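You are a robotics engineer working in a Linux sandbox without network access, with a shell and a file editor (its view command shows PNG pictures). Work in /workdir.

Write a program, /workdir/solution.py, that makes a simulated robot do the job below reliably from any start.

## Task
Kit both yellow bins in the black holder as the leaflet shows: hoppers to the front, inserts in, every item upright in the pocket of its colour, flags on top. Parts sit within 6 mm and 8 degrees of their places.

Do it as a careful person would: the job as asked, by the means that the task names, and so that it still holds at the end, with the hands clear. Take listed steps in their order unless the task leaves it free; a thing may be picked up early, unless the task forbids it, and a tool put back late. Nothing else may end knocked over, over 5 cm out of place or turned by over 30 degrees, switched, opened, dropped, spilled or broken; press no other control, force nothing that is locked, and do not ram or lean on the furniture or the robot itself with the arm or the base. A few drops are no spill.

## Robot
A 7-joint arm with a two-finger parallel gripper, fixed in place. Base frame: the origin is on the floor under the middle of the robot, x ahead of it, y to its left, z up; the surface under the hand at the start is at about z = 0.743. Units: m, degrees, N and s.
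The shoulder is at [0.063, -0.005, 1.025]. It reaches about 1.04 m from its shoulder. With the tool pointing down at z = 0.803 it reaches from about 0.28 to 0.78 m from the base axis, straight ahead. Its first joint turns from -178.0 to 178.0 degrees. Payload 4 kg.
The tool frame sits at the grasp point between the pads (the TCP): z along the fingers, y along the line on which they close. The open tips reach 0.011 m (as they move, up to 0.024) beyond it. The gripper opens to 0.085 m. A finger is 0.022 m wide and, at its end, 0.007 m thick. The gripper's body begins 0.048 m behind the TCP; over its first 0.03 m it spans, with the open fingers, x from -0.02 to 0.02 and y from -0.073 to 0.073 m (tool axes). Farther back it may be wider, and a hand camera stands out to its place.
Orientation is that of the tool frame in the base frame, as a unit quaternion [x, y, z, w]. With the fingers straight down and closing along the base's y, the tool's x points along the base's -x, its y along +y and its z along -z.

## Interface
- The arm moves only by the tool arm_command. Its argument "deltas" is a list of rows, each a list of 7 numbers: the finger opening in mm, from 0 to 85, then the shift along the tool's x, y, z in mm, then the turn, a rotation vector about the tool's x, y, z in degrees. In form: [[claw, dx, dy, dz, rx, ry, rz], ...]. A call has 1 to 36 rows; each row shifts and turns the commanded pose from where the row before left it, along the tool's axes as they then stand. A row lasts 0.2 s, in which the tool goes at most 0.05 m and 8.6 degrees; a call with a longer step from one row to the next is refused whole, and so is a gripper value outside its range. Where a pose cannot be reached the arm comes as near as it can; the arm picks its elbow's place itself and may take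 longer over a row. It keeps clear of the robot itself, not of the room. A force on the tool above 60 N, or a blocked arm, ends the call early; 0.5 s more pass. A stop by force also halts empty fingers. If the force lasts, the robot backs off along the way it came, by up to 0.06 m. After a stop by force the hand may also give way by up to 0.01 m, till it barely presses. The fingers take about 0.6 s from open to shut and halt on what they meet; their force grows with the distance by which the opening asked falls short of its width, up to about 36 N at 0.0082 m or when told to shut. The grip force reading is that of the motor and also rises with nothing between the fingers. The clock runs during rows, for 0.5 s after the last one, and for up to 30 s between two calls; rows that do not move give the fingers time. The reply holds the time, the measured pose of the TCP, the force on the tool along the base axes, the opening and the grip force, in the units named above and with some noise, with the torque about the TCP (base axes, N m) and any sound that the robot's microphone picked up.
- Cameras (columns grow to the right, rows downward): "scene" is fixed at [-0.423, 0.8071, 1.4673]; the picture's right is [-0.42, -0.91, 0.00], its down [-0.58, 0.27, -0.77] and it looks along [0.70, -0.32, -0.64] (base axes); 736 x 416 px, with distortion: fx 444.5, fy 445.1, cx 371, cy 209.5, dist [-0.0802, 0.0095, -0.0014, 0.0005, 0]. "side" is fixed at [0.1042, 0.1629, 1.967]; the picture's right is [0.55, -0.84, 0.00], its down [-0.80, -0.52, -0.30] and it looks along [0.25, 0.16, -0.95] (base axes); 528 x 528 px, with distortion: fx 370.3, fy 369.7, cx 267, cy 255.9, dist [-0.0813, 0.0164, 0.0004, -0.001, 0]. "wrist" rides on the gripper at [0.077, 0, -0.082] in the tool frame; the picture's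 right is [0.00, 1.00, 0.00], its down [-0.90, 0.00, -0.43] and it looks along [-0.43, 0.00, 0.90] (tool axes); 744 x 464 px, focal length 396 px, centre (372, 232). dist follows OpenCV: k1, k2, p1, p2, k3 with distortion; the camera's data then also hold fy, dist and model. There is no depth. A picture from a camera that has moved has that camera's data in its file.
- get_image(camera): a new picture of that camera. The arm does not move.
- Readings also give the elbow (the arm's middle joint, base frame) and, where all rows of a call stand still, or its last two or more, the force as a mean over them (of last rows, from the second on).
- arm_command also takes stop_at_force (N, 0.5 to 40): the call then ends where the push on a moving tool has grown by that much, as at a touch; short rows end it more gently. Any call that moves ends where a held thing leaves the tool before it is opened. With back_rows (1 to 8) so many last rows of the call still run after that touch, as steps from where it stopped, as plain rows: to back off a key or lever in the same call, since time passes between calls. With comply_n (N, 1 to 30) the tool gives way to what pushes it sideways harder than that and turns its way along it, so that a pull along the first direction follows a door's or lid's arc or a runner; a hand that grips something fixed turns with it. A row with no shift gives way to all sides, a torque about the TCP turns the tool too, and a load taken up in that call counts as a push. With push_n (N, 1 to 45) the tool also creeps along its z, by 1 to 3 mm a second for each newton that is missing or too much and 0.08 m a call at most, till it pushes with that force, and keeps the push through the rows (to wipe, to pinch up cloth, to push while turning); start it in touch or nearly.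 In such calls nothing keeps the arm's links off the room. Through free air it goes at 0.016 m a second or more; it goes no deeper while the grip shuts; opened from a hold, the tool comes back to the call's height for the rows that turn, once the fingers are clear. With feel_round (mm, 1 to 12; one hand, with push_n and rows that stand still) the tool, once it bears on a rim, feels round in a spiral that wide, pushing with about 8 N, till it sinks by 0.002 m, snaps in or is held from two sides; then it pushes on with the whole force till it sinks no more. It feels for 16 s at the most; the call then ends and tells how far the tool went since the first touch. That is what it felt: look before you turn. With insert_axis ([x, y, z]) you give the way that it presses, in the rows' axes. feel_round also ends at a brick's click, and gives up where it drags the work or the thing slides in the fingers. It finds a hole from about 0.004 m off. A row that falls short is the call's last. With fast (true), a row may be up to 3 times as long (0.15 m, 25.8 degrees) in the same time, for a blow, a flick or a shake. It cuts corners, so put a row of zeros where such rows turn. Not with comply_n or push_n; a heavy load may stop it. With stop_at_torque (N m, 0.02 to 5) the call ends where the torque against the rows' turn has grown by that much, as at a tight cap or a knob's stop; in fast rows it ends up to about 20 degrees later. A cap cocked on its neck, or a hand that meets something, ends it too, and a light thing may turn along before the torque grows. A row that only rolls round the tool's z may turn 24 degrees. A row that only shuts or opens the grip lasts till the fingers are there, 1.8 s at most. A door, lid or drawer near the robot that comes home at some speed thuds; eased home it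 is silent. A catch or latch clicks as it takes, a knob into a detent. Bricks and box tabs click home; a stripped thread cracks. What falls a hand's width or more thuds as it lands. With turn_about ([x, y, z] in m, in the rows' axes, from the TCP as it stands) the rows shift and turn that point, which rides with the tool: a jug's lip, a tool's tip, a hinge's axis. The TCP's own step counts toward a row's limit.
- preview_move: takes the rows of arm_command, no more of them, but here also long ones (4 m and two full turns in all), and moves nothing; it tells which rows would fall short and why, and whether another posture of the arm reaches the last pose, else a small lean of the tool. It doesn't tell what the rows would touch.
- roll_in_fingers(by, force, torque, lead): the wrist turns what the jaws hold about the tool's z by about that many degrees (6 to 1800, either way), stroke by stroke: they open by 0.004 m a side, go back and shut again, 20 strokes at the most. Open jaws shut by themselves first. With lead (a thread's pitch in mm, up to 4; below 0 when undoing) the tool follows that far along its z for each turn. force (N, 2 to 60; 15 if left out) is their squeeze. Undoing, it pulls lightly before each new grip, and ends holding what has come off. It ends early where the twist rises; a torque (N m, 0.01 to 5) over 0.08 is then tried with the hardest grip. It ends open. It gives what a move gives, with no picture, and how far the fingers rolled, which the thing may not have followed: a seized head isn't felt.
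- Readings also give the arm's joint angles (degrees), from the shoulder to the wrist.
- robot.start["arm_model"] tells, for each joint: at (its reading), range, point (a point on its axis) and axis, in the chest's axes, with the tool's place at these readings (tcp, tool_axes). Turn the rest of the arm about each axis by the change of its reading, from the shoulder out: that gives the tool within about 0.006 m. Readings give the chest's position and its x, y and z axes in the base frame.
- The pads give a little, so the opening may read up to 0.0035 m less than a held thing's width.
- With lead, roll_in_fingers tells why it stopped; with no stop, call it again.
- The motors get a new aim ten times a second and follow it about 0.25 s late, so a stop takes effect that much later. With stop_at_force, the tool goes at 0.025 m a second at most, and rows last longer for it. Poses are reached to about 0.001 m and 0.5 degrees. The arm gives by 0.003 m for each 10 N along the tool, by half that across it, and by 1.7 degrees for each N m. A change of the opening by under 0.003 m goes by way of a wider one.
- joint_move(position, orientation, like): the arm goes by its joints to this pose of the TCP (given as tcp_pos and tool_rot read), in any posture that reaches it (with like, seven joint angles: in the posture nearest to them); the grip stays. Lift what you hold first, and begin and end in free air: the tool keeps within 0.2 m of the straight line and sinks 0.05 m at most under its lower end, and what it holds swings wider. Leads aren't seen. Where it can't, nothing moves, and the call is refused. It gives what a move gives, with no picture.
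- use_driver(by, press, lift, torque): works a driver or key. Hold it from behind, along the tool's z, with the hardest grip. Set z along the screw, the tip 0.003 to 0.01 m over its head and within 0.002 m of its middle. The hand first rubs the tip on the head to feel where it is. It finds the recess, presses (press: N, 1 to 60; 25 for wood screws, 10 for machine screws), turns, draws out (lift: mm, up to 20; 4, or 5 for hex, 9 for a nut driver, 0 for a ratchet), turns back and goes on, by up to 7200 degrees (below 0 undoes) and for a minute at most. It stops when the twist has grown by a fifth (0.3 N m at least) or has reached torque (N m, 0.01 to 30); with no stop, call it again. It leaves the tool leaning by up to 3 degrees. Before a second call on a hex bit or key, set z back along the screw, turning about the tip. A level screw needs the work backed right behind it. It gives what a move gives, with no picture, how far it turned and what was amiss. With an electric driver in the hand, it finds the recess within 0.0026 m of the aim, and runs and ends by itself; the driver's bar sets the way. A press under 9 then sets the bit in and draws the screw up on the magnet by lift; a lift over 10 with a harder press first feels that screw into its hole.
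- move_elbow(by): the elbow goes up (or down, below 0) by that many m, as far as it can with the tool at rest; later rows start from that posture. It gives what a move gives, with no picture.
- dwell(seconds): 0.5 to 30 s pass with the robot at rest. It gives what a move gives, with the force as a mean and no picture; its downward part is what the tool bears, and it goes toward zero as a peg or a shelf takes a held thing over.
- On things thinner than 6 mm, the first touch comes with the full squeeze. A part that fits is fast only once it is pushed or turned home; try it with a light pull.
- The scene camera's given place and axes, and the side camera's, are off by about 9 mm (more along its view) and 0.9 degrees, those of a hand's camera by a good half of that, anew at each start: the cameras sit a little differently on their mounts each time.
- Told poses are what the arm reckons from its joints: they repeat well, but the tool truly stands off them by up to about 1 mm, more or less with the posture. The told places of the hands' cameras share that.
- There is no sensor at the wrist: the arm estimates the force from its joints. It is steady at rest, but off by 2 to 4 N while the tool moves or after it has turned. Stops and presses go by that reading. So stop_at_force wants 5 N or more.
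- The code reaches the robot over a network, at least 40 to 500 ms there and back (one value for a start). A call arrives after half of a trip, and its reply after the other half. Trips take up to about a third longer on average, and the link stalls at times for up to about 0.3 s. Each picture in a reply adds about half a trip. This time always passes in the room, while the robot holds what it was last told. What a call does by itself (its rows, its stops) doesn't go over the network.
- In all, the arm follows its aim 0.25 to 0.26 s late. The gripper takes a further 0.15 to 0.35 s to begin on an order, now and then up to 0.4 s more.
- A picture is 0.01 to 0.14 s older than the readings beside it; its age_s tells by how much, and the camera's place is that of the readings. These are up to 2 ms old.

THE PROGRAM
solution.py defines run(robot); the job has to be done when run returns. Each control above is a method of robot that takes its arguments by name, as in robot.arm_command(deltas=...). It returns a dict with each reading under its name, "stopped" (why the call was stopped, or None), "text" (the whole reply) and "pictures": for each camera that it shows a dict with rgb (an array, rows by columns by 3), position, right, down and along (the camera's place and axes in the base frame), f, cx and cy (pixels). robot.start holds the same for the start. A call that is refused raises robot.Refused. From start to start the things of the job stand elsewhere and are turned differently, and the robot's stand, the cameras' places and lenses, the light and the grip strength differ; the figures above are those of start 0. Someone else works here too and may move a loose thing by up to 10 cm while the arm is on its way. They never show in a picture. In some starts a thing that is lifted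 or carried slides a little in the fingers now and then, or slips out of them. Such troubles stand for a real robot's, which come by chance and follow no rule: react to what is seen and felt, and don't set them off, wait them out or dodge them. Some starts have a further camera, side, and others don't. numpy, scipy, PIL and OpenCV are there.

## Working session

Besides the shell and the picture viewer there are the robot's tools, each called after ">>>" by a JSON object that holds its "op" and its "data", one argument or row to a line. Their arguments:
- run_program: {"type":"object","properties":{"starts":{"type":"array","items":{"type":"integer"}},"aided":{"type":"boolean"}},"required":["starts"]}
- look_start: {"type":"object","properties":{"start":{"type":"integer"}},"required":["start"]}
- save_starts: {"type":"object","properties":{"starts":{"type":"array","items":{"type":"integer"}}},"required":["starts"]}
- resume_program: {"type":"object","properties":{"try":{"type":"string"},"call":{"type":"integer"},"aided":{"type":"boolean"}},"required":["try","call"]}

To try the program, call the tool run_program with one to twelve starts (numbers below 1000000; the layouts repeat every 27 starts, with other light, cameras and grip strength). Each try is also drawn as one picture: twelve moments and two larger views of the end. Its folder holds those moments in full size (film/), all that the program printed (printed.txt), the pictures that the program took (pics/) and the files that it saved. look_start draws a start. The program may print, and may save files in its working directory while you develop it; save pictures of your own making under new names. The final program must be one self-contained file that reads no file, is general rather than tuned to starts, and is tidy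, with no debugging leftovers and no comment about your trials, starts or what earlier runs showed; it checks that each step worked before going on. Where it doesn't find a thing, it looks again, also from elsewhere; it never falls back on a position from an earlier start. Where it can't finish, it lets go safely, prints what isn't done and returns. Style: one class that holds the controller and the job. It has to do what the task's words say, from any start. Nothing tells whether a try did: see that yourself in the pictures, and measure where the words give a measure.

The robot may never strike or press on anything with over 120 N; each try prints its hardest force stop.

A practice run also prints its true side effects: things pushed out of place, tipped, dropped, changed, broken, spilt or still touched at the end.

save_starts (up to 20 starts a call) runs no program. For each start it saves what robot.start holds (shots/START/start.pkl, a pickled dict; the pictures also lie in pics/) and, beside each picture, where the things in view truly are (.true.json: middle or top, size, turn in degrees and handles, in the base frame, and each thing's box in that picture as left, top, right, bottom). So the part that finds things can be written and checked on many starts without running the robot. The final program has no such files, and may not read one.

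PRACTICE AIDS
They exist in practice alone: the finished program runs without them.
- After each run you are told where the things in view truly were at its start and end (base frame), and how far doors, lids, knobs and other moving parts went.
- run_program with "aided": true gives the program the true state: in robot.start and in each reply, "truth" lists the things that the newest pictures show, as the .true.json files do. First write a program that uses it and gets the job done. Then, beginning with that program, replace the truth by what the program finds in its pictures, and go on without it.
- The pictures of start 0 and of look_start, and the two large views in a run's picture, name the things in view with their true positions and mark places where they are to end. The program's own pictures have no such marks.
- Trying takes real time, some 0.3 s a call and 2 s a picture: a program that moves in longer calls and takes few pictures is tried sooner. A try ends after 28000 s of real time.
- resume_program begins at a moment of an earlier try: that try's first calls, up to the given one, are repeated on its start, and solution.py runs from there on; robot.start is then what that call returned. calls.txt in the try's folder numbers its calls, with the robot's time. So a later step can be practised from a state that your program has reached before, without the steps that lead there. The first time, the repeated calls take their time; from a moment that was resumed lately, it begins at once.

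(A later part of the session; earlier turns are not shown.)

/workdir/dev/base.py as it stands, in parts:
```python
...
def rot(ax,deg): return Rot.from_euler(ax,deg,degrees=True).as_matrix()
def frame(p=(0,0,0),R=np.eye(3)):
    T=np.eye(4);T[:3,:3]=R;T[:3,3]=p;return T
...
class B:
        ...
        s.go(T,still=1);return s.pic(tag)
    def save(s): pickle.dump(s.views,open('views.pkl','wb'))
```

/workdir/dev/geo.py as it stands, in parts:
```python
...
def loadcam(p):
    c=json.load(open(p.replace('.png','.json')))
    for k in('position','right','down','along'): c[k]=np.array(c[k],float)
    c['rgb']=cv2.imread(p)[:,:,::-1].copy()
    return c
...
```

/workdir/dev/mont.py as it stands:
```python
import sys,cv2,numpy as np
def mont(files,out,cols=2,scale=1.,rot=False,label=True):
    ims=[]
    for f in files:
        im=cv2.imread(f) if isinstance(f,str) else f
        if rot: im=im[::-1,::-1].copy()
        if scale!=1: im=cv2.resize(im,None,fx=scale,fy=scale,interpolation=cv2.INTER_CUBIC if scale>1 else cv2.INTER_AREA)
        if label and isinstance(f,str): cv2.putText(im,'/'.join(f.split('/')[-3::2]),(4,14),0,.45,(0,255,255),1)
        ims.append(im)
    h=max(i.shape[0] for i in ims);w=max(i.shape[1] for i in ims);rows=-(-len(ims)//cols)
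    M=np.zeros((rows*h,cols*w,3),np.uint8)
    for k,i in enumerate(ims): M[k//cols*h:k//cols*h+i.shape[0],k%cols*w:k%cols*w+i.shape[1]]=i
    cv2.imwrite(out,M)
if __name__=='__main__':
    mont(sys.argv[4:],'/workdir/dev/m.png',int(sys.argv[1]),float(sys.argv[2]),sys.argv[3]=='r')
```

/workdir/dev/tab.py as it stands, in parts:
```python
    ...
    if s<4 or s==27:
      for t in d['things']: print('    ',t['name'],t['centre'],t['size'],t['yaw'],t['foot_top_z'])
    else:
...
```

View /workdir/dev/m1.png

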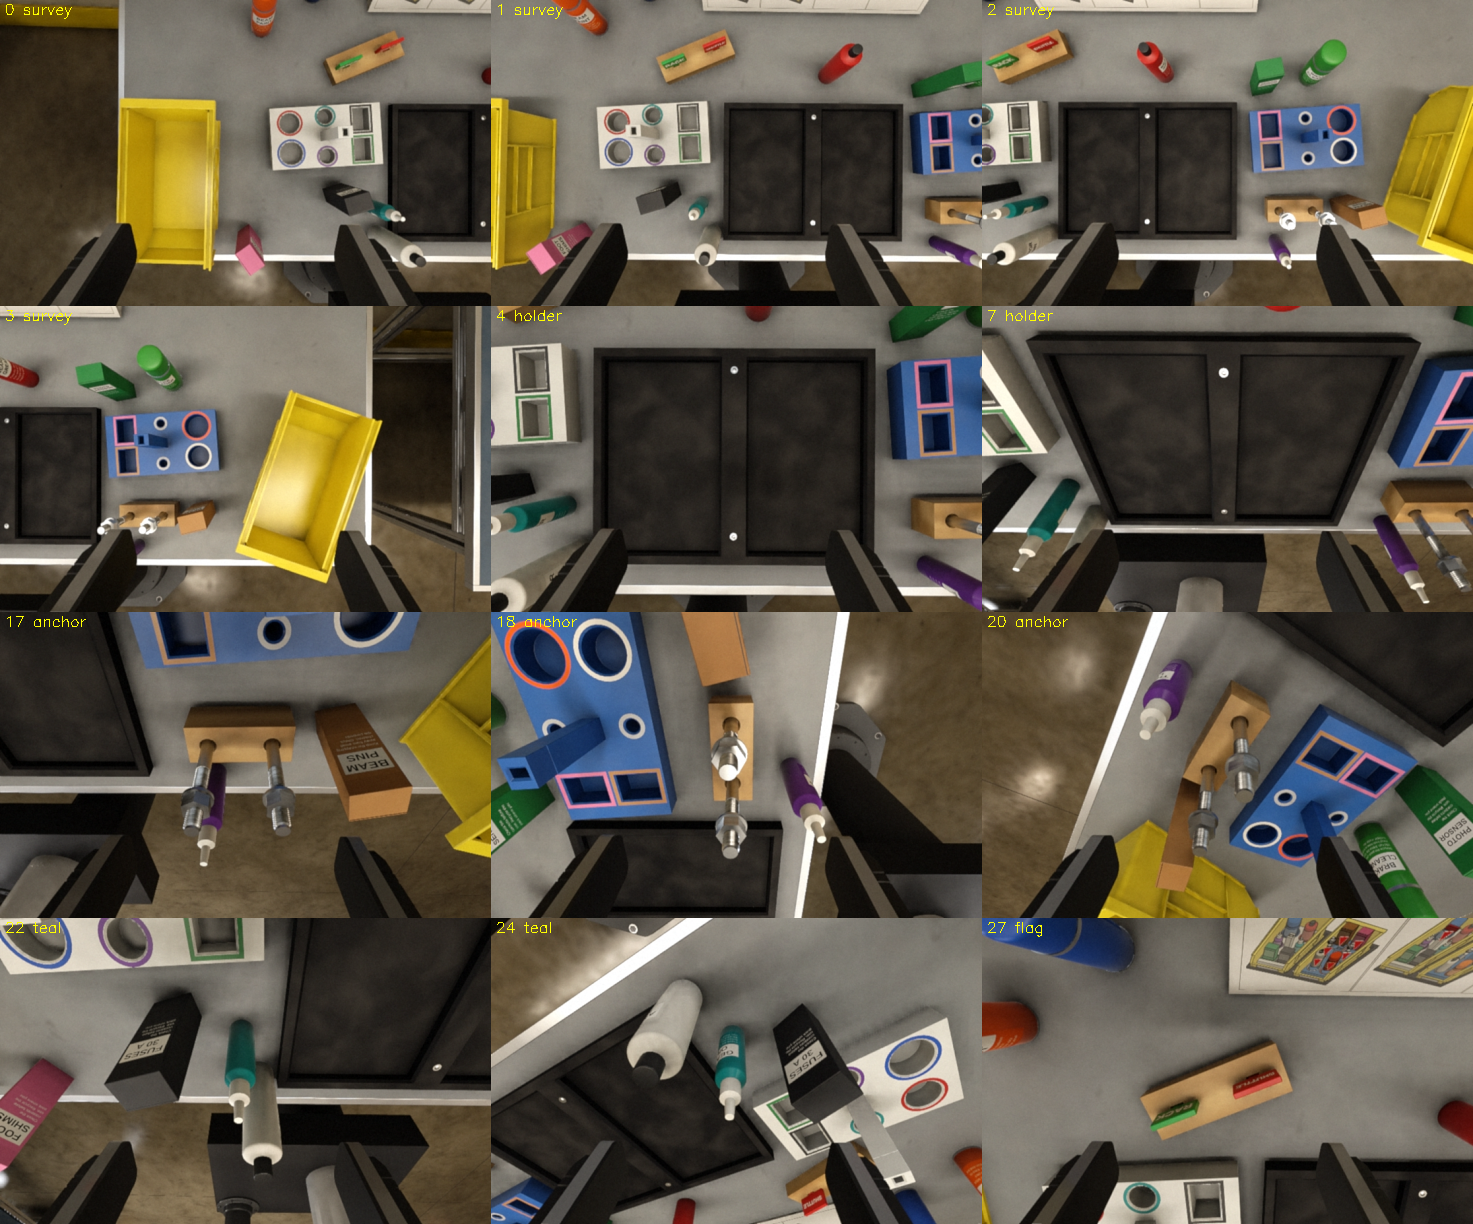

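View /workdir/dev/m.png

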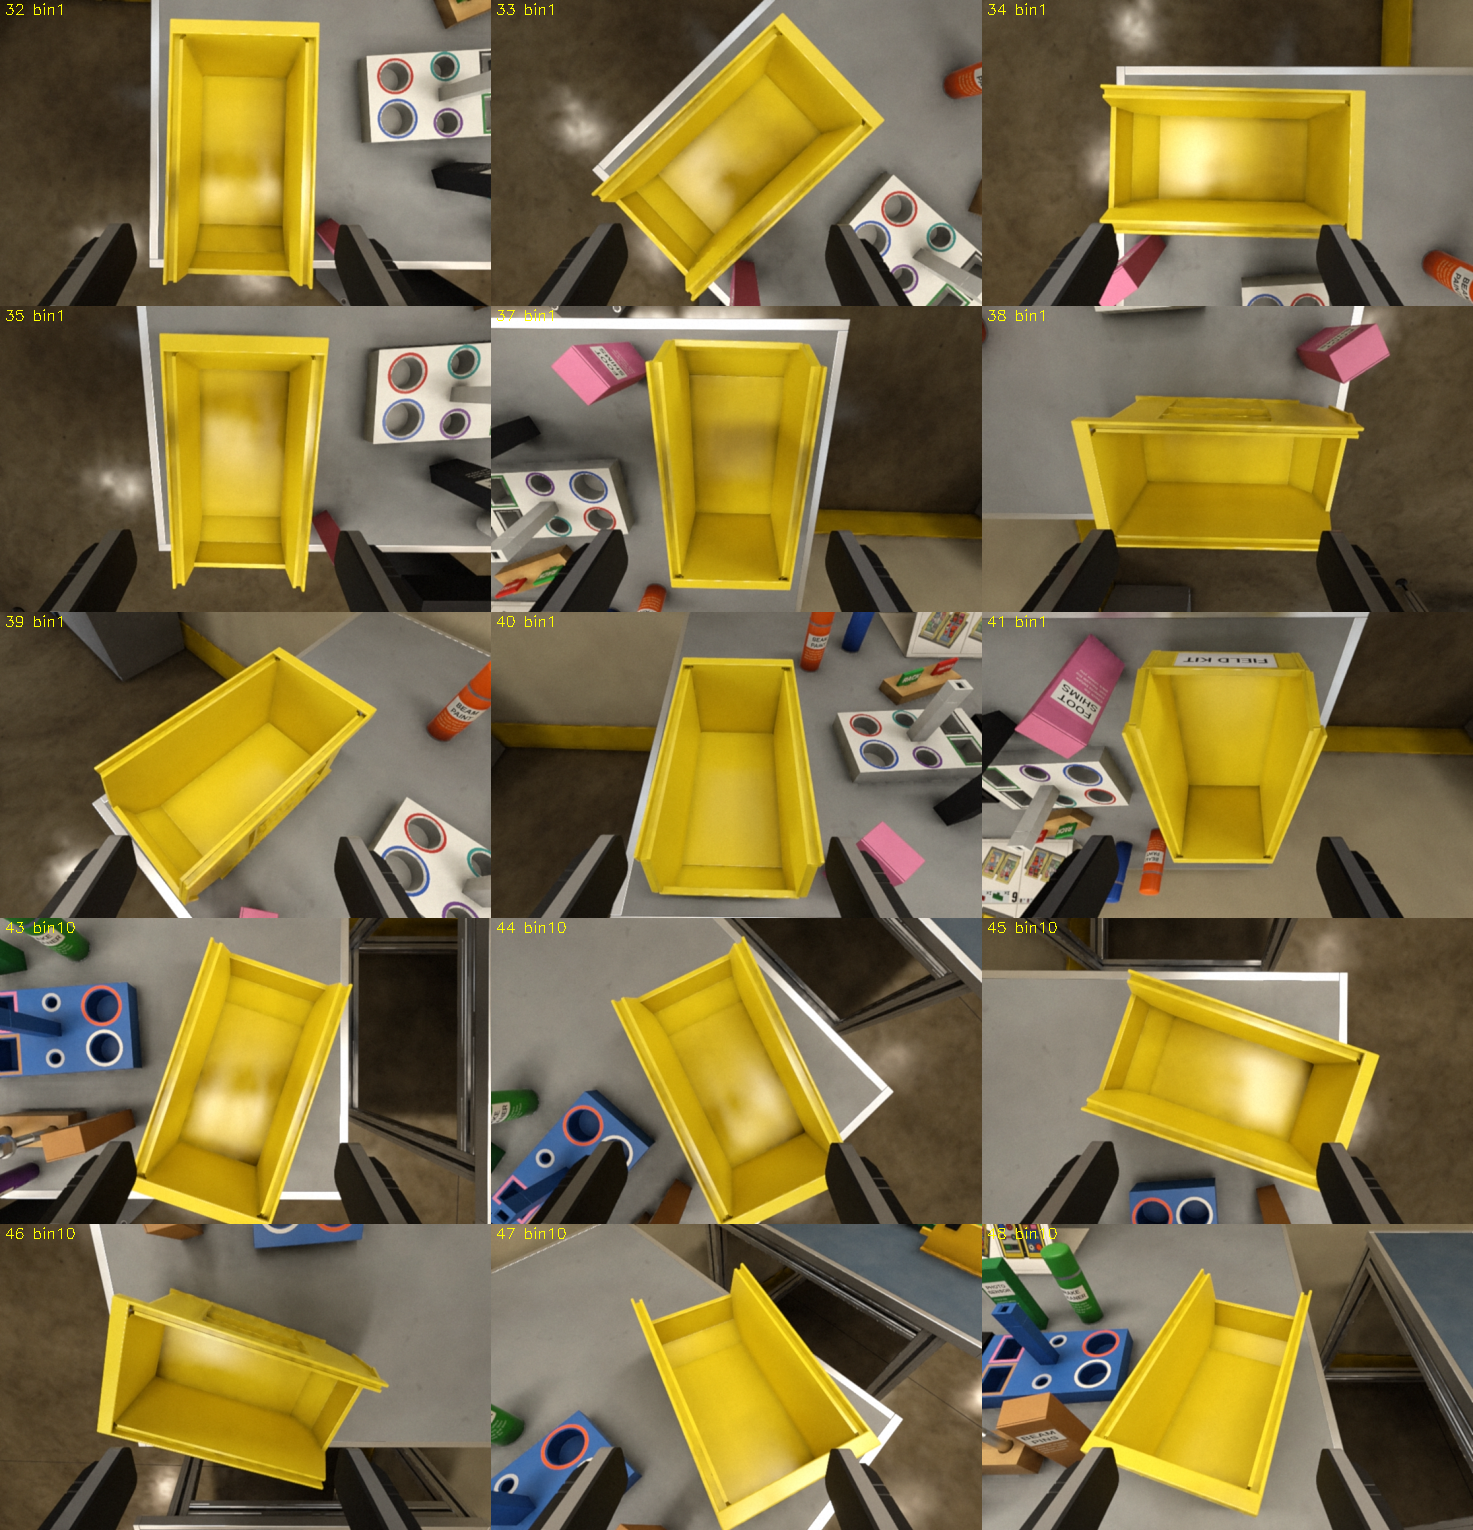

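```bash
cd /workdir/dev; cat > ba.py <<'E'
import pickle,sys,cv2,numpy as np
from scipy.optimize import least_squares
from base import *
def camT(v):
    M=np.stack([v['right'],v['down'],v['along']],1);return frame(v['position'],Rot.from_matrix(M).as_matrix())
def twist(x): return frame(x[:3],Rot.from_rotvec(x[3:6]).as_matrix())
def matches(V):
    sift=cv2.SIFT_create(contrastThreshold=.02);F=[]
    for v in V:
        m=np.full(v['rgb'].shape[:2],255,np.uint8);m[320:,:240]=0;m[320:,490:]=0
        k,d=sift.detectAndCompute(cv2.cvtColor(v['rgb'],cv2.COLOR_RGB2GRAY),m);F.append((np.array([p.pt for p in k])-.25,d))
    out=[]
    for i in range(len(V)):
        for j in range(i):
            m=[a for a,b in cv2.BFMatcher().knnMatch(F[i][1],F[j][1],k=2) if a.distance<.7*b.distance]
            out+=[(i,j,*F[i][0][a.queryIdx],*F[j][0][a.trainIdx]) for a in m]
    return np.array(out)
def resid(x,V,M,C0,pv=None):
    C=C0@twist(x)
    if pv is not None: C=np.array([c@twist(p) for c,p in zip(C,pv)])
    v=V[0];f=v['f']+x[6];c=np.array([v['cx']+x[7],v['cy']+x[8]])
    def ray(i,uv):
        n=(uv-c)/f;n=n*(1+x[9]*(n**2).sum(1,keepdims=True));r=np.einsum('nij,nj->ni',C[i,:3,:3],np.c_[n,np.ones(len(n))]);return r/np.linalg.norm(r,axis=1,keepdims=True)
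    i,j=M[:,0].astype(int),M[:,1].astype(int);a,b=ray(i,M[:,2:4]),ray(j,M[:,4:6]);t=C[j,:3,3]-C[i,:3,3]
    return f*(t*np.cross(a,b)).sum(1)/np.sqrt((np.cross(t,a)**2).sum(1)+(np.cross(t,b)**2).sum(1))
if __name__=='__main__':
    V=pickle.load(open(sys.argv[1],'rb'));M=matches(V);C0=np.array([camT(v) for v in V]);print(len(M),V[0]['f'],V[0]['cx'],V[0]['cy'],V[0]['rgb'].shape)
    E=np.array([np.linalg.inv(v['T'])@c for v,c in zip(V,C0)]);print(E.mean(0).round(4),E.std(0).max())
    for free in (6,10):
        x=np.zeros(10)
        for th in (20,5,2,1):
            k=np.abs(resid(x,V,M,C0))<th*1.5
            x[:free]=least_squares(lambda y:resid(np.r_[y,np.zeros(10-free)],V,M[k],C0),x[:free],loss='cauchy',f_scale=th/3,x_scale=[1e-3]*6+[1,1,1,1e-2][:free-6]).x
        print(k.sum(),np.median(np.abs(resid(x,V,M[k],C0))),(x[:3]*1000).round(2),np.degrees(x[3:6]).round(3),x[6:].round(3))
        if free==6: np.save(sys.argv[1].replace('views.pkl','he.npy'),x)
E
python3 ba.py ../runs/005_start9/views.pkl; python3 -c "
import pickle
print([ (lambda w:(w['f'],w['cx'],w['cy'],w.get('dist')))(pickle.load(open(f'../shots/{s}/start.pkl','rb'))['pictures']['wrist']) for s in range(12)])
print([ (lambda w:(w['f'],w['rgb'].shape[:2],w.get('model'),tuple(w['position'].round(2).tolist())))(pickle.load(open(f'../shots/{s}/start.pkl','rb'))['pictures']['scene']) for s in range(12)])
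"; python3 mont.py 5 .4 n ../shots/{1,2,3,4,5,6,7,8,10,11,12,13,18,19,24,26,30,31,32,33}/pics/000_wrist.png; cp m.png m1.png; python3 mont.py 5 .4 n ../shots/{2,3,4,5,6,7,8,10,11,12,13,18,19,24,26}/pics/000_scene.png
```

```text
21582 395.9 372.0 232.0 (464, 744, 3)
[[-1.600e-03 -9.024e-01 -4.308e-01  7.700e-02]
 [ 1.000e+00 -1.300e-03 -1.000e-03  3.000e-04]
 [ 4.000e-04 -4.308e-01  9.024e-01 -8.160e-02]
 [ 0.000e+00  0.000e+00  0.000e+00  1.000e+00]] 0.0018106246608609114
3721 0.3060415717703075 [ 4.44 -5.69  6.58] [ 0.433 -0.11  -0.451] [0. 0. 0. 0.]
3727 0.29451059413398273 [ 4.32 -5.66  6.55] [ 0.361 -0.174 -0.453] [-0.135 -0.767  0.635 -0.001]
[(395.9, 372.0, 232.0, None), (395.9, 372.0, 232.0, None), (395.9, 372.0, 232.0, None), (395.9, 372.0, 232.0, None), (395.9, 372.0, 232.0, None), (395.9, 372.0, 232.0, None), (395.9, 372.0, 232.0, None), (395.9, 372.0, 232.0, None), (395.9, 372.0, 232.0, None), (395.9, 372.0, 232.0, None), (395.9, 372.0, 232.0, None), (395.9, 372.0, 232.0, None)]
[(444.5, (416, 736), 'radial', (-0.42, 0.81, 1.47)), (524.5, (416, 736), 'radial', (-0.06, 0.89, 1.89)), (412.9, (416, 736), 'radial', (-0.36, 0.66, 1.54)), (464.5, (416, 736), 'radial', (-0.45, 0.75, 1.55)), (400.4, (416, 736), 'radial', (0.48, -0.52, 1.65)), (466.5, (416, 736), 'radial', (-0.37, 0.49, 2.1)), (483.8, (416, 736), 'radial', (-0.43, 0.59, 1.74)), (502.4, (416, 736), 'radial', (0.58, -0.57, 2.12)), (490.6, (416, 736), 'radial', (0.68, -0.69, 1.93)), (331.5, (416, 736), 'radial', (0.21, -0.84, 1.68)), (519.7, (416, 736), 'radial', (-0.03, -1.09, 1.87)), (524.5, (416, 736), 'radial', (-0.47, 0.56, 1.94))]
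```

View /workdir/dev/m1.png

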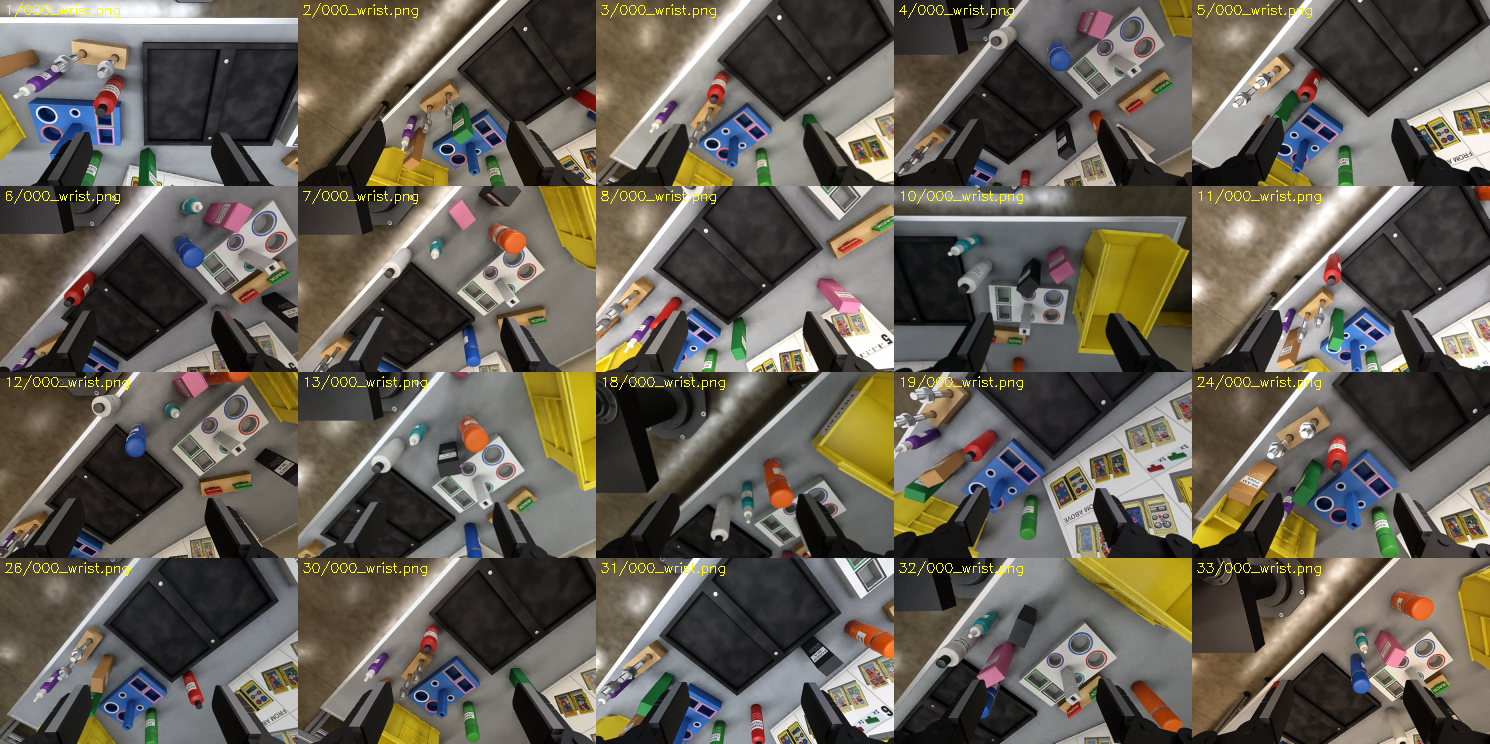

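View /workdir/dev/m.png

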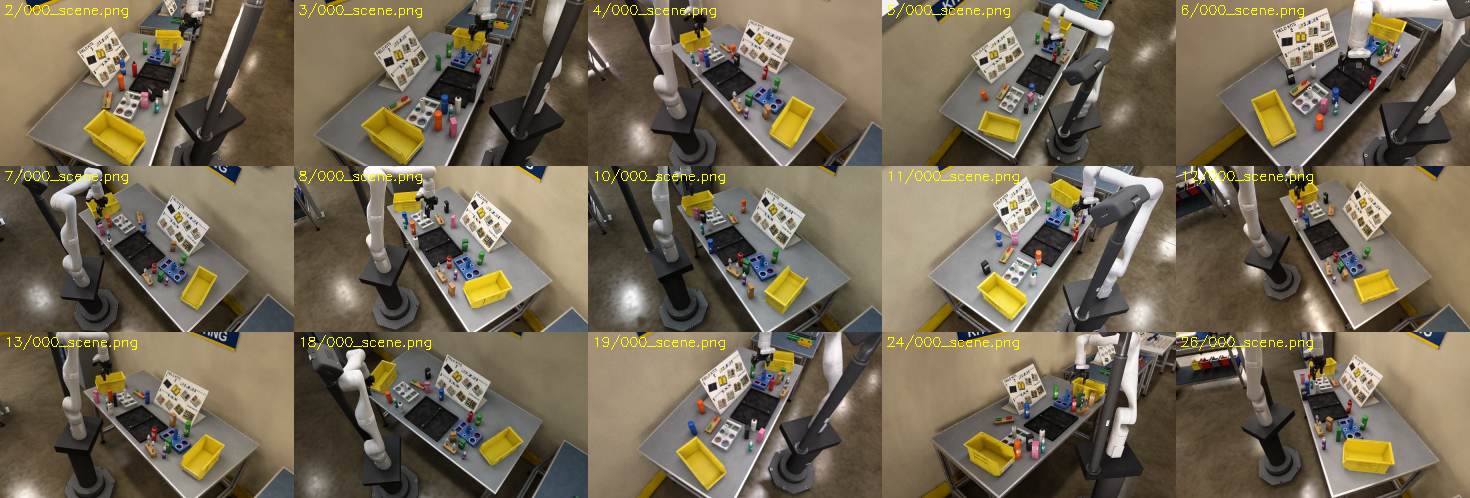

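```bash
cd /workdir/dev; cat > meas.py <<'E'
import pickle,cv2,numpy as np
from base import *
from ba import camT,twist
from mont import mont
def load(run):
    V=pickle.load(open(f'../runs/{run}/views.pkl','rb'));x=np.load(f'../runs/{run}/he.npy')
    for v in V: v['C']=camT(v)@twist(x)
    return V
def proj(v,P):
    q=(np.asarray(P)-v['C'][:3,3])@v['C'][:3,:3];return q[...,:2]/q[...,2:]*v['f']+[v['cx'],v['cy']]
def ray(v,uv):
    r=v['C'][:3,:3]@np.r_[(np.array(uv)-[v['cx'],v['cy']])/v['f'],1];return r/np.linalg.norm(r)
def tri(obs):
    A=np.zeros((3,3));b=np.zeros(3)
    for v,uv in obs:
        r=ray(v,uv);M=np.eye(3)-np.outer(r,r);A+=M;b+=M@v['C'][:3,3]
    return np.linalg.solve(A,b)
def rect(v,T,axes,c,ar,br,s=3,grid=10):
    a,b=np.meshgrid(np.arange(ar[0],ar[1],1/s),np.arange(br[1],br[0],-1/s))
    P=np.zeros(a.shape+(3,))+c;P[...,axes[0]]=a;P[...,axes[1]]=b
    uv=proj(v,P/1000@T[:3,:3].T+T[:3,3]).astype(np.float32)
    im=cv2.remap(v['rgb'][:,:,::-1],uv[...,0],uv[...,1],cv2.INTER_CUBIC)
    if grid:
        g=im.copy()
        for x in range(-300,300,grid):
            cv2.line(g,(int((x-ar[0])*s),0),(int((x-ar[0])*s),9999),(255,255,0),1);cv2.line(g,(0,int((br[1]-x)*s)),(9999,int((br[1]-x)*s)),(255,255,0),1)
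        im=cv2.addWeighted(im,.75,g,.25,0)
        for x in range(-300,300,2*grid):
            cv2.putText(im,str(x),(int((x-ar[0])*s)-8,10),0,.35,(0,0,255),1);cv2.putText(im,str(x),(0,int((br[1]-x)*s)+4),0,.35,(0,0,255),1)
    return im
def tf(t): return frame([*t['centre'][:2],t['foot_top_z'][0]],rot('z',t['yaw']))
E
python3 -c "
from meas import *
V=load('005_start9');tr=V[1]['truth'];print([(i,v['tag']) for i,v in enumerate(V)][:32], len(tr))
for k,(a,b) in ((0,(8,11)),(9,(12,15))):
  e=[np.abs(rect(V[a],tf(tr[k]),(1,0),z,(-95,95),(-52,52),2,0).astype(float)-rect(V[b],tf(tr[k]),(1,0),z,(-95,95),(-52,52),2,0)).mean() for z in np.arange(25,50,.5)];z=25+.5*np.argmin(e);print(z)
mont([rect(V[i],tf(tr[k]),(1,0),z,(-115,115),(-65,65),3.2) for k,i in((0,8),(0,11),(9,12),(9,15))],'m.png',2)
"
```

```text
[(0, 'survey'), (1, 'survey'), (2, 'survey'), (3, 'survey'), (4, 'holder'), (5, 'holder'), (6, 'holder'), (7, 'holder'), (8, 'white'), (9, 'white'), (10, 'white'), (11, 'white'), (12, 'blue'), (13, 'blue'), (14, 'blue'), (15, 'blue'), (16, 'anchor'), (17, 'anchor'), (18, 'anchor'), (19, 'anchor'), (20, 'anchor'), (21, 'teal'), (22, 'teal'), (23, 'teal'), (24, 'teal'), (25, 'teal'), (26, 'flag'), (27, 'flag'), (28, 'flag'), (29, 'flag'), (30, 'flag'), (31, 'mid')] 16
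30.0
30.5
```

View /workdir/dev/m.png

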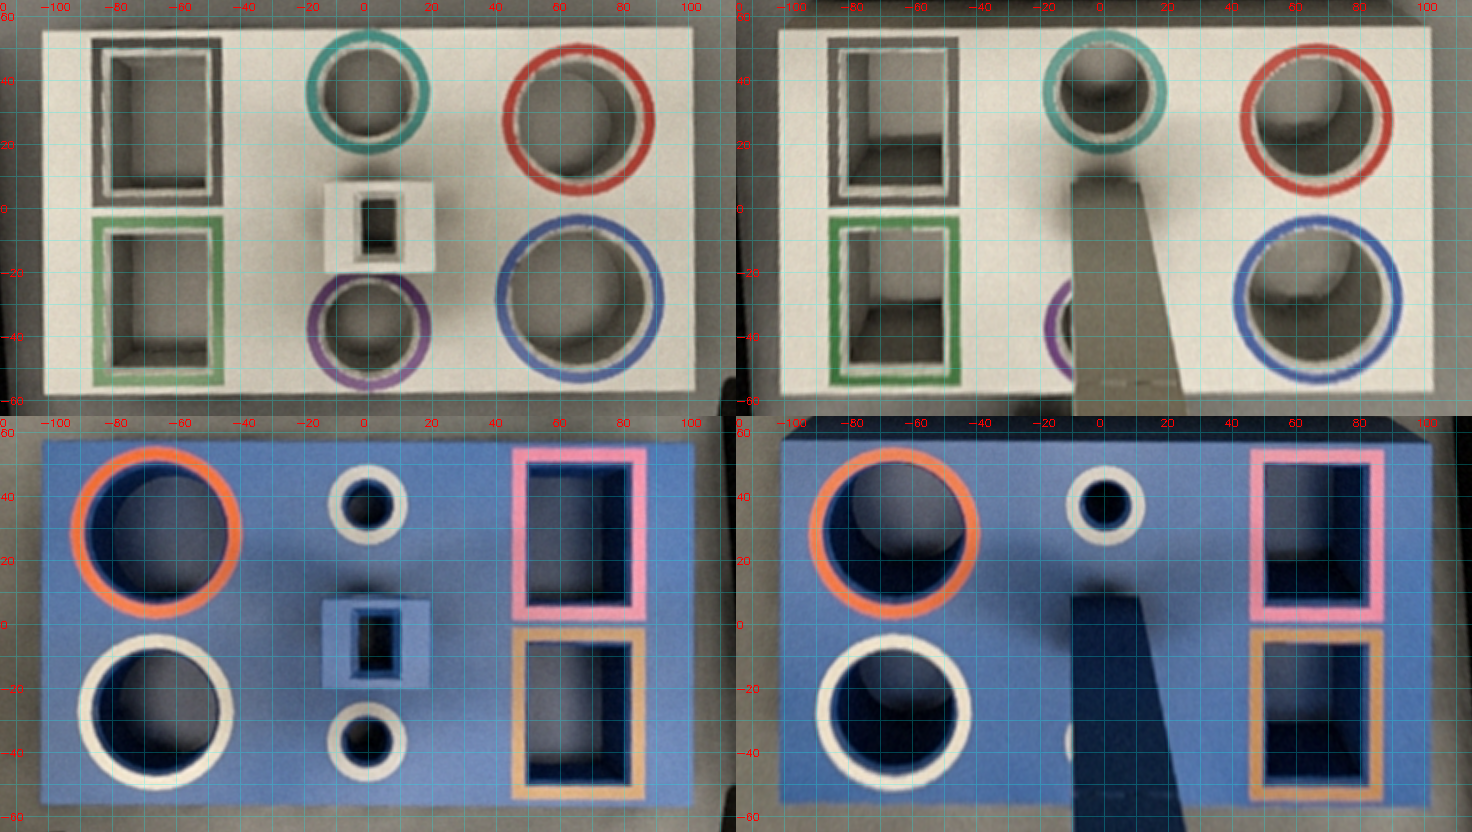

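```bash
cd /workdir/dev
python3 -c "
from meas import *
V=load('005_start9');tr=V[1]['truth'];T=tf(tr[1])
mont([rect(V[32],T,(0,1),127,(-145,145),(-80,80),2.6),rect(V[34],T,(0,1),3,(-145,145),(-80,80),2.6),rect(V[1],T,(0,2),-66,(-145,145),(-15,145),2.6),rect(V[2],tf(tr[10]),(0,2),-66,(-145,145),(-15,145),2.6),rect(V[38],T,(0,2),-66,(-145,145),(-15,145),2.6),rect(V[39],T,(0,2),60,(-145,145),(-15,145),2.6)],'m.png',2)
c=lambda i,x,y:cv2.resize(V[i]['rgb'][y:y+100,x:x+125,::-1],None,fx=4,fy=4,interpolation=cv2.INTER_CUBIC)
mont([c(41,190,120),c(41,430,120),c(40,190,340),c(40,410,340),c(39,120,210),c(39,480,100)],'m1.png',3)
"
```

```text
(no output)
```

View /workdir/dev/m.png

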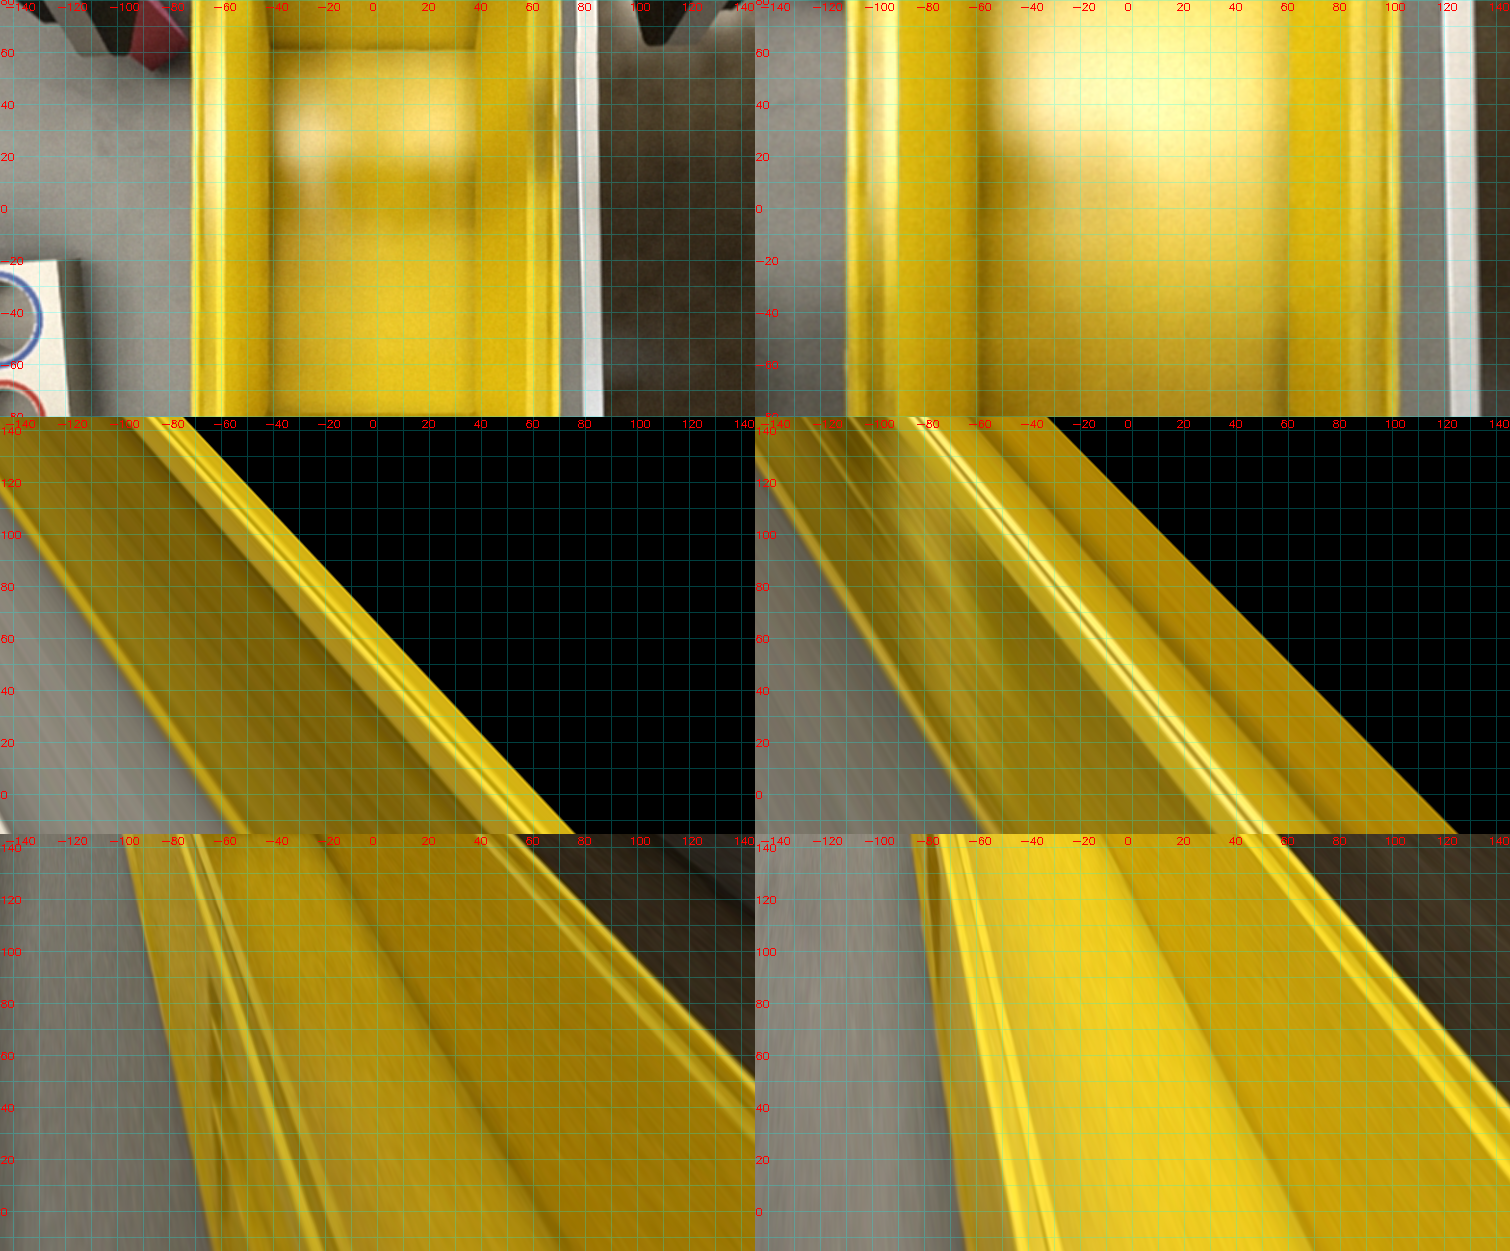

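View /workdir/dev/m1.png

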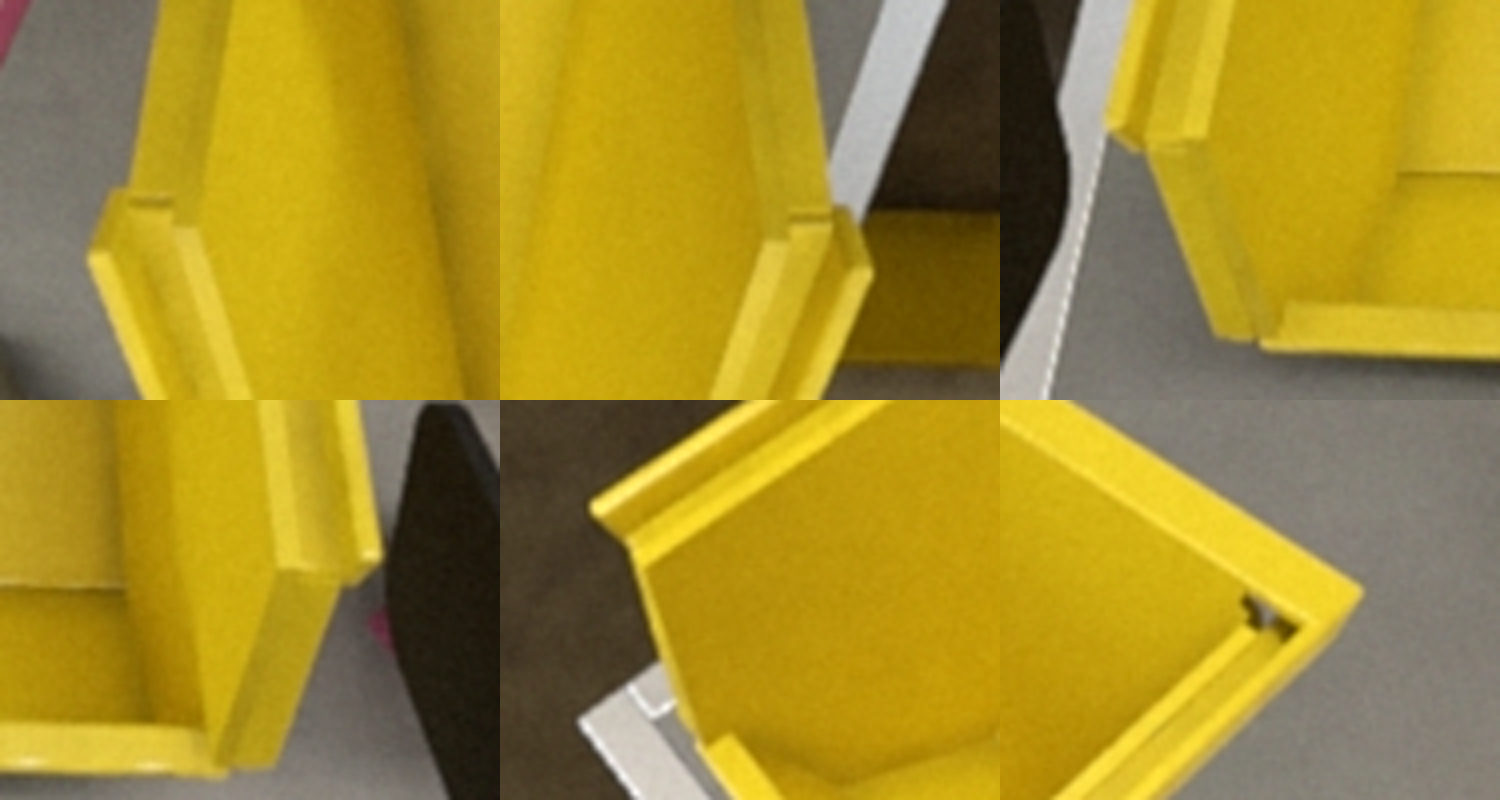

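```bash
cd /workdir/dev; python3 -c "
from meas import *
V=load('005_start9');tr=V[1]['truth'];H=frame(R=rot('z',180));T=tf(tr[1])@H;T2=tf(tr[10])@H
mont([rect(V[32],T,(1,0),127,(-145,145),(-80,80),2.6),rect(V[34],T,(1,0),3,(-145,145),(-80,80),2.6),rect(V[1],T,(1,2),64,(-145,145),(-15,145),2.6),rect(V[2],T2,(1,2),64,(-145,145),(-15,145),2.6),rect(V[38],T,(1,2),-60,(-145,145),(-15,145),2.6),rect(V[39],T,(1,2),-60,(-145,145),(-15,145),2.6)],'m.png',2)
c=tri([(V[4],((734-491)/.66,(370-306)/.66)),(V[7],((1223.5-982)/.66,(373-306)/.66))]);d=tri([(V[4],((733-491)/.66,(537-306)/.66)),(V[7],((1223.5-982)/.66,(511.5-306)/.66))]);print(c,d)
m=(c+d)/2;m[2]=.74;T=frame(m,rot('z',-90));print(m)
for v in V: v['rgb']=(255*(v['rgb']/255)**.5).astype(np.uint8)
mont([rect(V[4],T,(0,1),17,(-175,175),(-135,135),2.1),rect(V[6],T,(0,1),17,(-175,175),(-135,135),2.1)],'m1.png',2)
"
```

```text
[ 0.53239789 -0.04981211  0.75999899] [ 0.33283412 -0.0496119   0.76012312]
[ 0.43261601 -0.04971201  0.74      ]
```

View /workdir/dev/m.png

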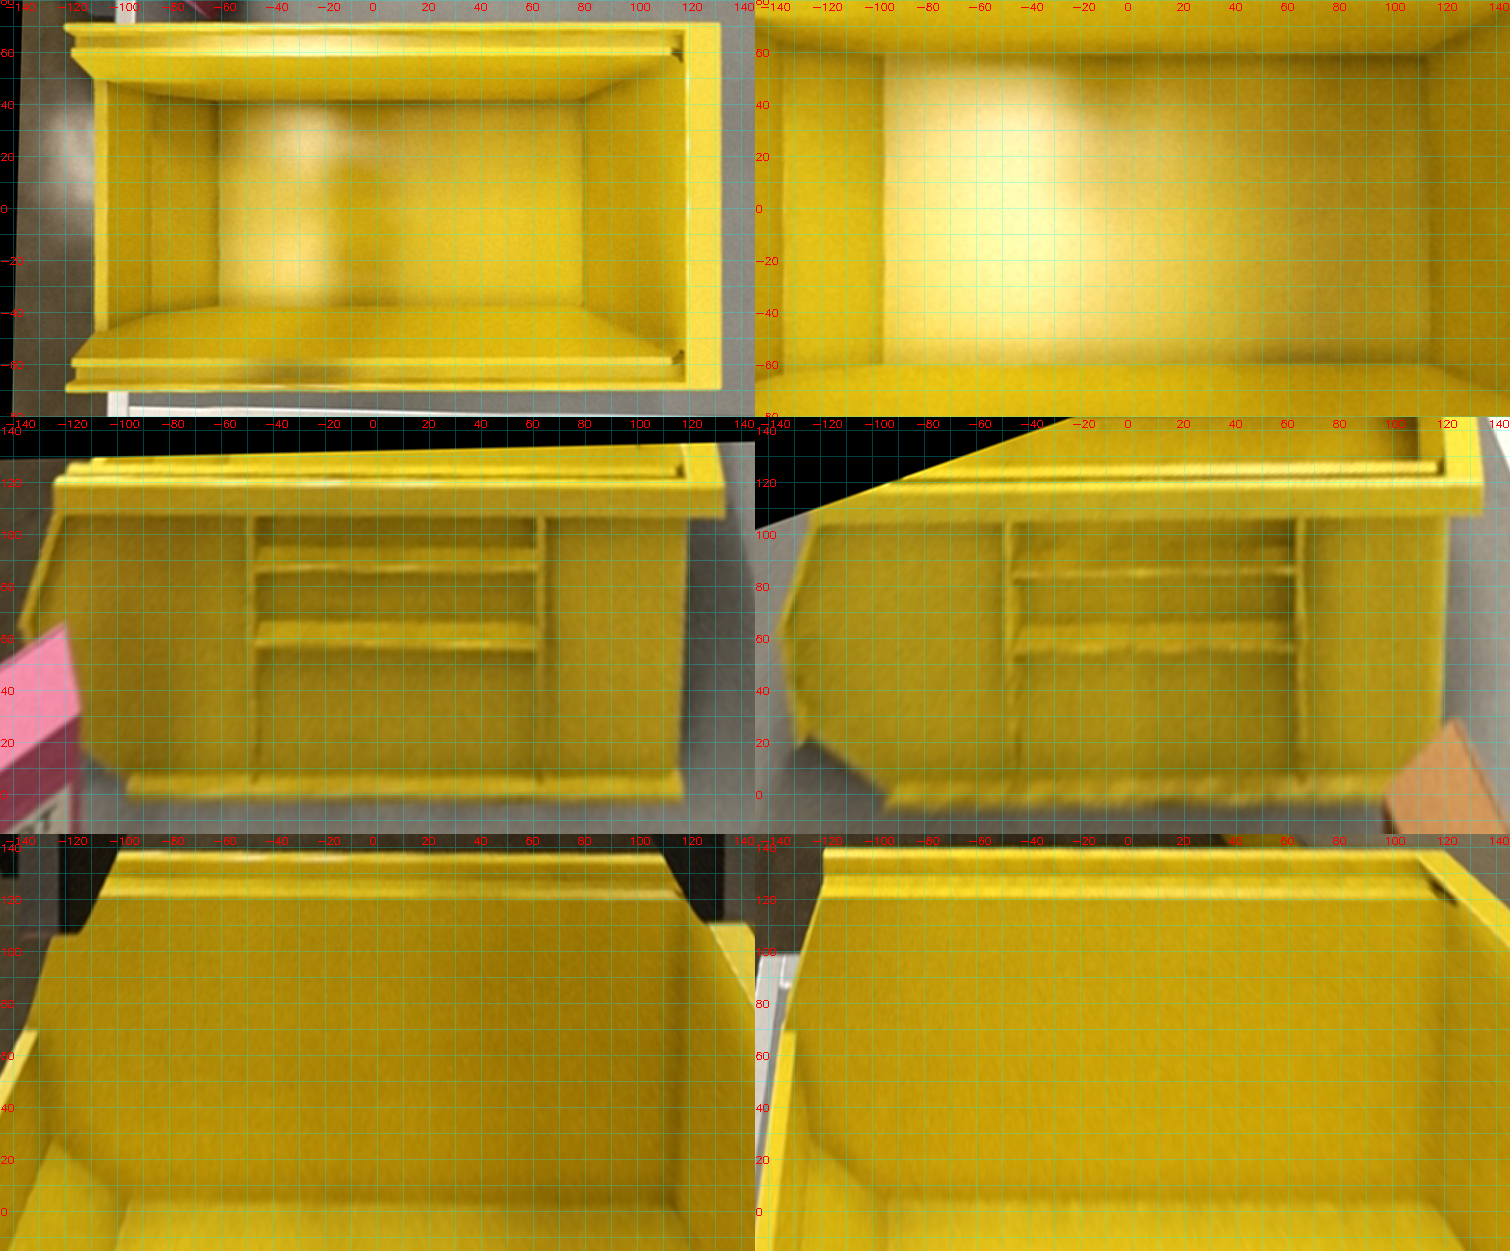

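View /workdir/dev/m1.png

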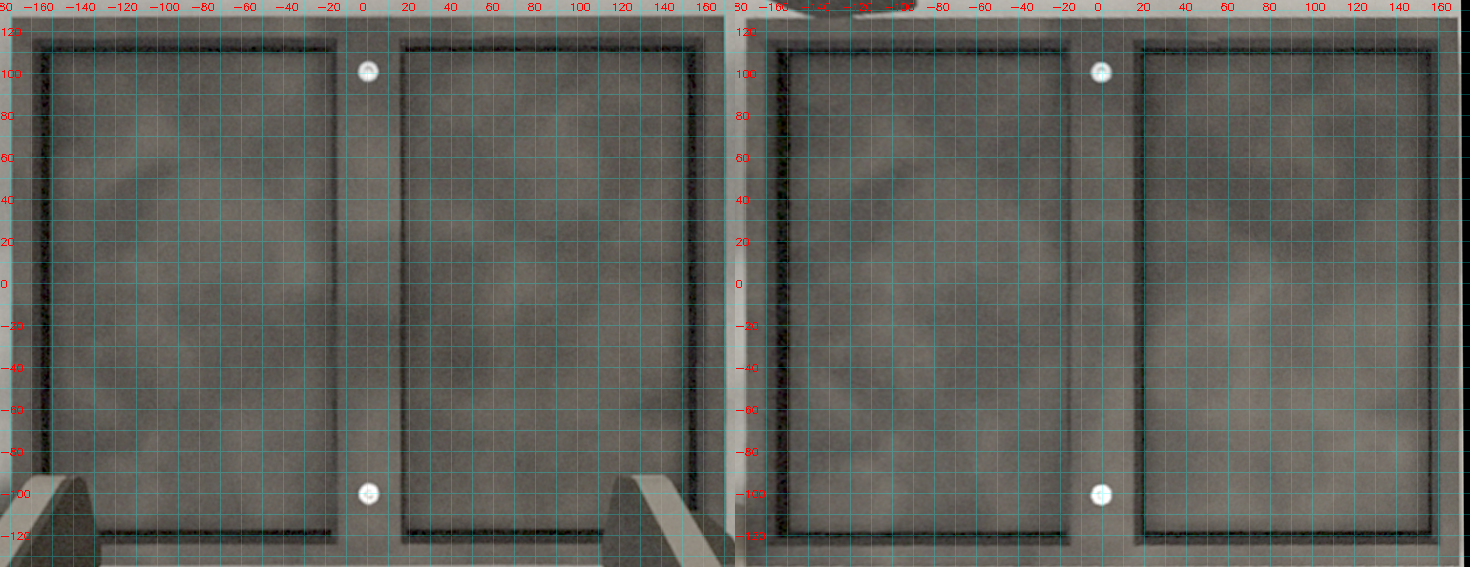

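```bash
cd /workdir/dev
python3 -c "
from meas import *
V=load('005_start9');tr=V[1]['truth']
def side(i,k):
  T=tf(tr[k]);d=T[:3,3]-V[i]['C'][:3,3];T[:3,:3]=rot('z',np.degrees(np.arctan2(d[1],d[0]))-90)
  print(k,i,round((-d[2]-.11)/np.hypot(*d[:2]),2),end='; ')
  return rect(V[i],T,(0,2),0,(-26,26),(-20,150),4)
def best(k,n):
  s=[]
  for i,v in enumerate(V):
    p=np.array(tr[k]['centre'])+[0,0,.06];d=p-v['C'][:3,3];uv=proj(v,p)
    if d@v['C'][:3,2]>0 and 30<uv[0]<714 and 30<uv[1]<(440 if 240<uv[0]<490 else 320): s.append((-d[2]/np.hypot(*d[:2])+2*np.linalg.norm(d),i))
  return [side(i,k) for _,i in sorted(s)[:n]]
mont(best(2,1)+best(3,1)+best(15,1)+best(4,1)+best(5,1)+best(13,1)+best(14,1),'m.png',7)
T=tf(tr[8]);A=tf(tr[13]);A[:3,3]=(A[:3,3]+tf(tr[14])[:3,3])/2;A[2,3]=.74;T[2,3]=.74
im=cv2.imread('../runs/004_start0/pics/007_wrist.png')
Hm=cv2.getPerspectiveTransform(np.float32([[364.5,197],[585,197],[565.5,346.5],[363,346.5]]),np.float32([[20,20],[692,20],[692,540],[20,540]])*.8)
mont([rect(V[26],T,(0,1),18,(-110,40),(-35,35),4),rect(V[30],T,(0,2),3,(-110,40),(-5,65),4),rect(V[16],A,(0,1),30,(-75,75),(-55,55),4),cv2.warpPerspective(im,Hm,(580,470),flags=cv2.INTER_CUBIC)],'m1.png',2)
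"
```

```text
3 1 1.73; 15 22 0.64; 4 17 0.61; 5 22 0.91; 13 17 0.83; 14 17 0.85; 
```

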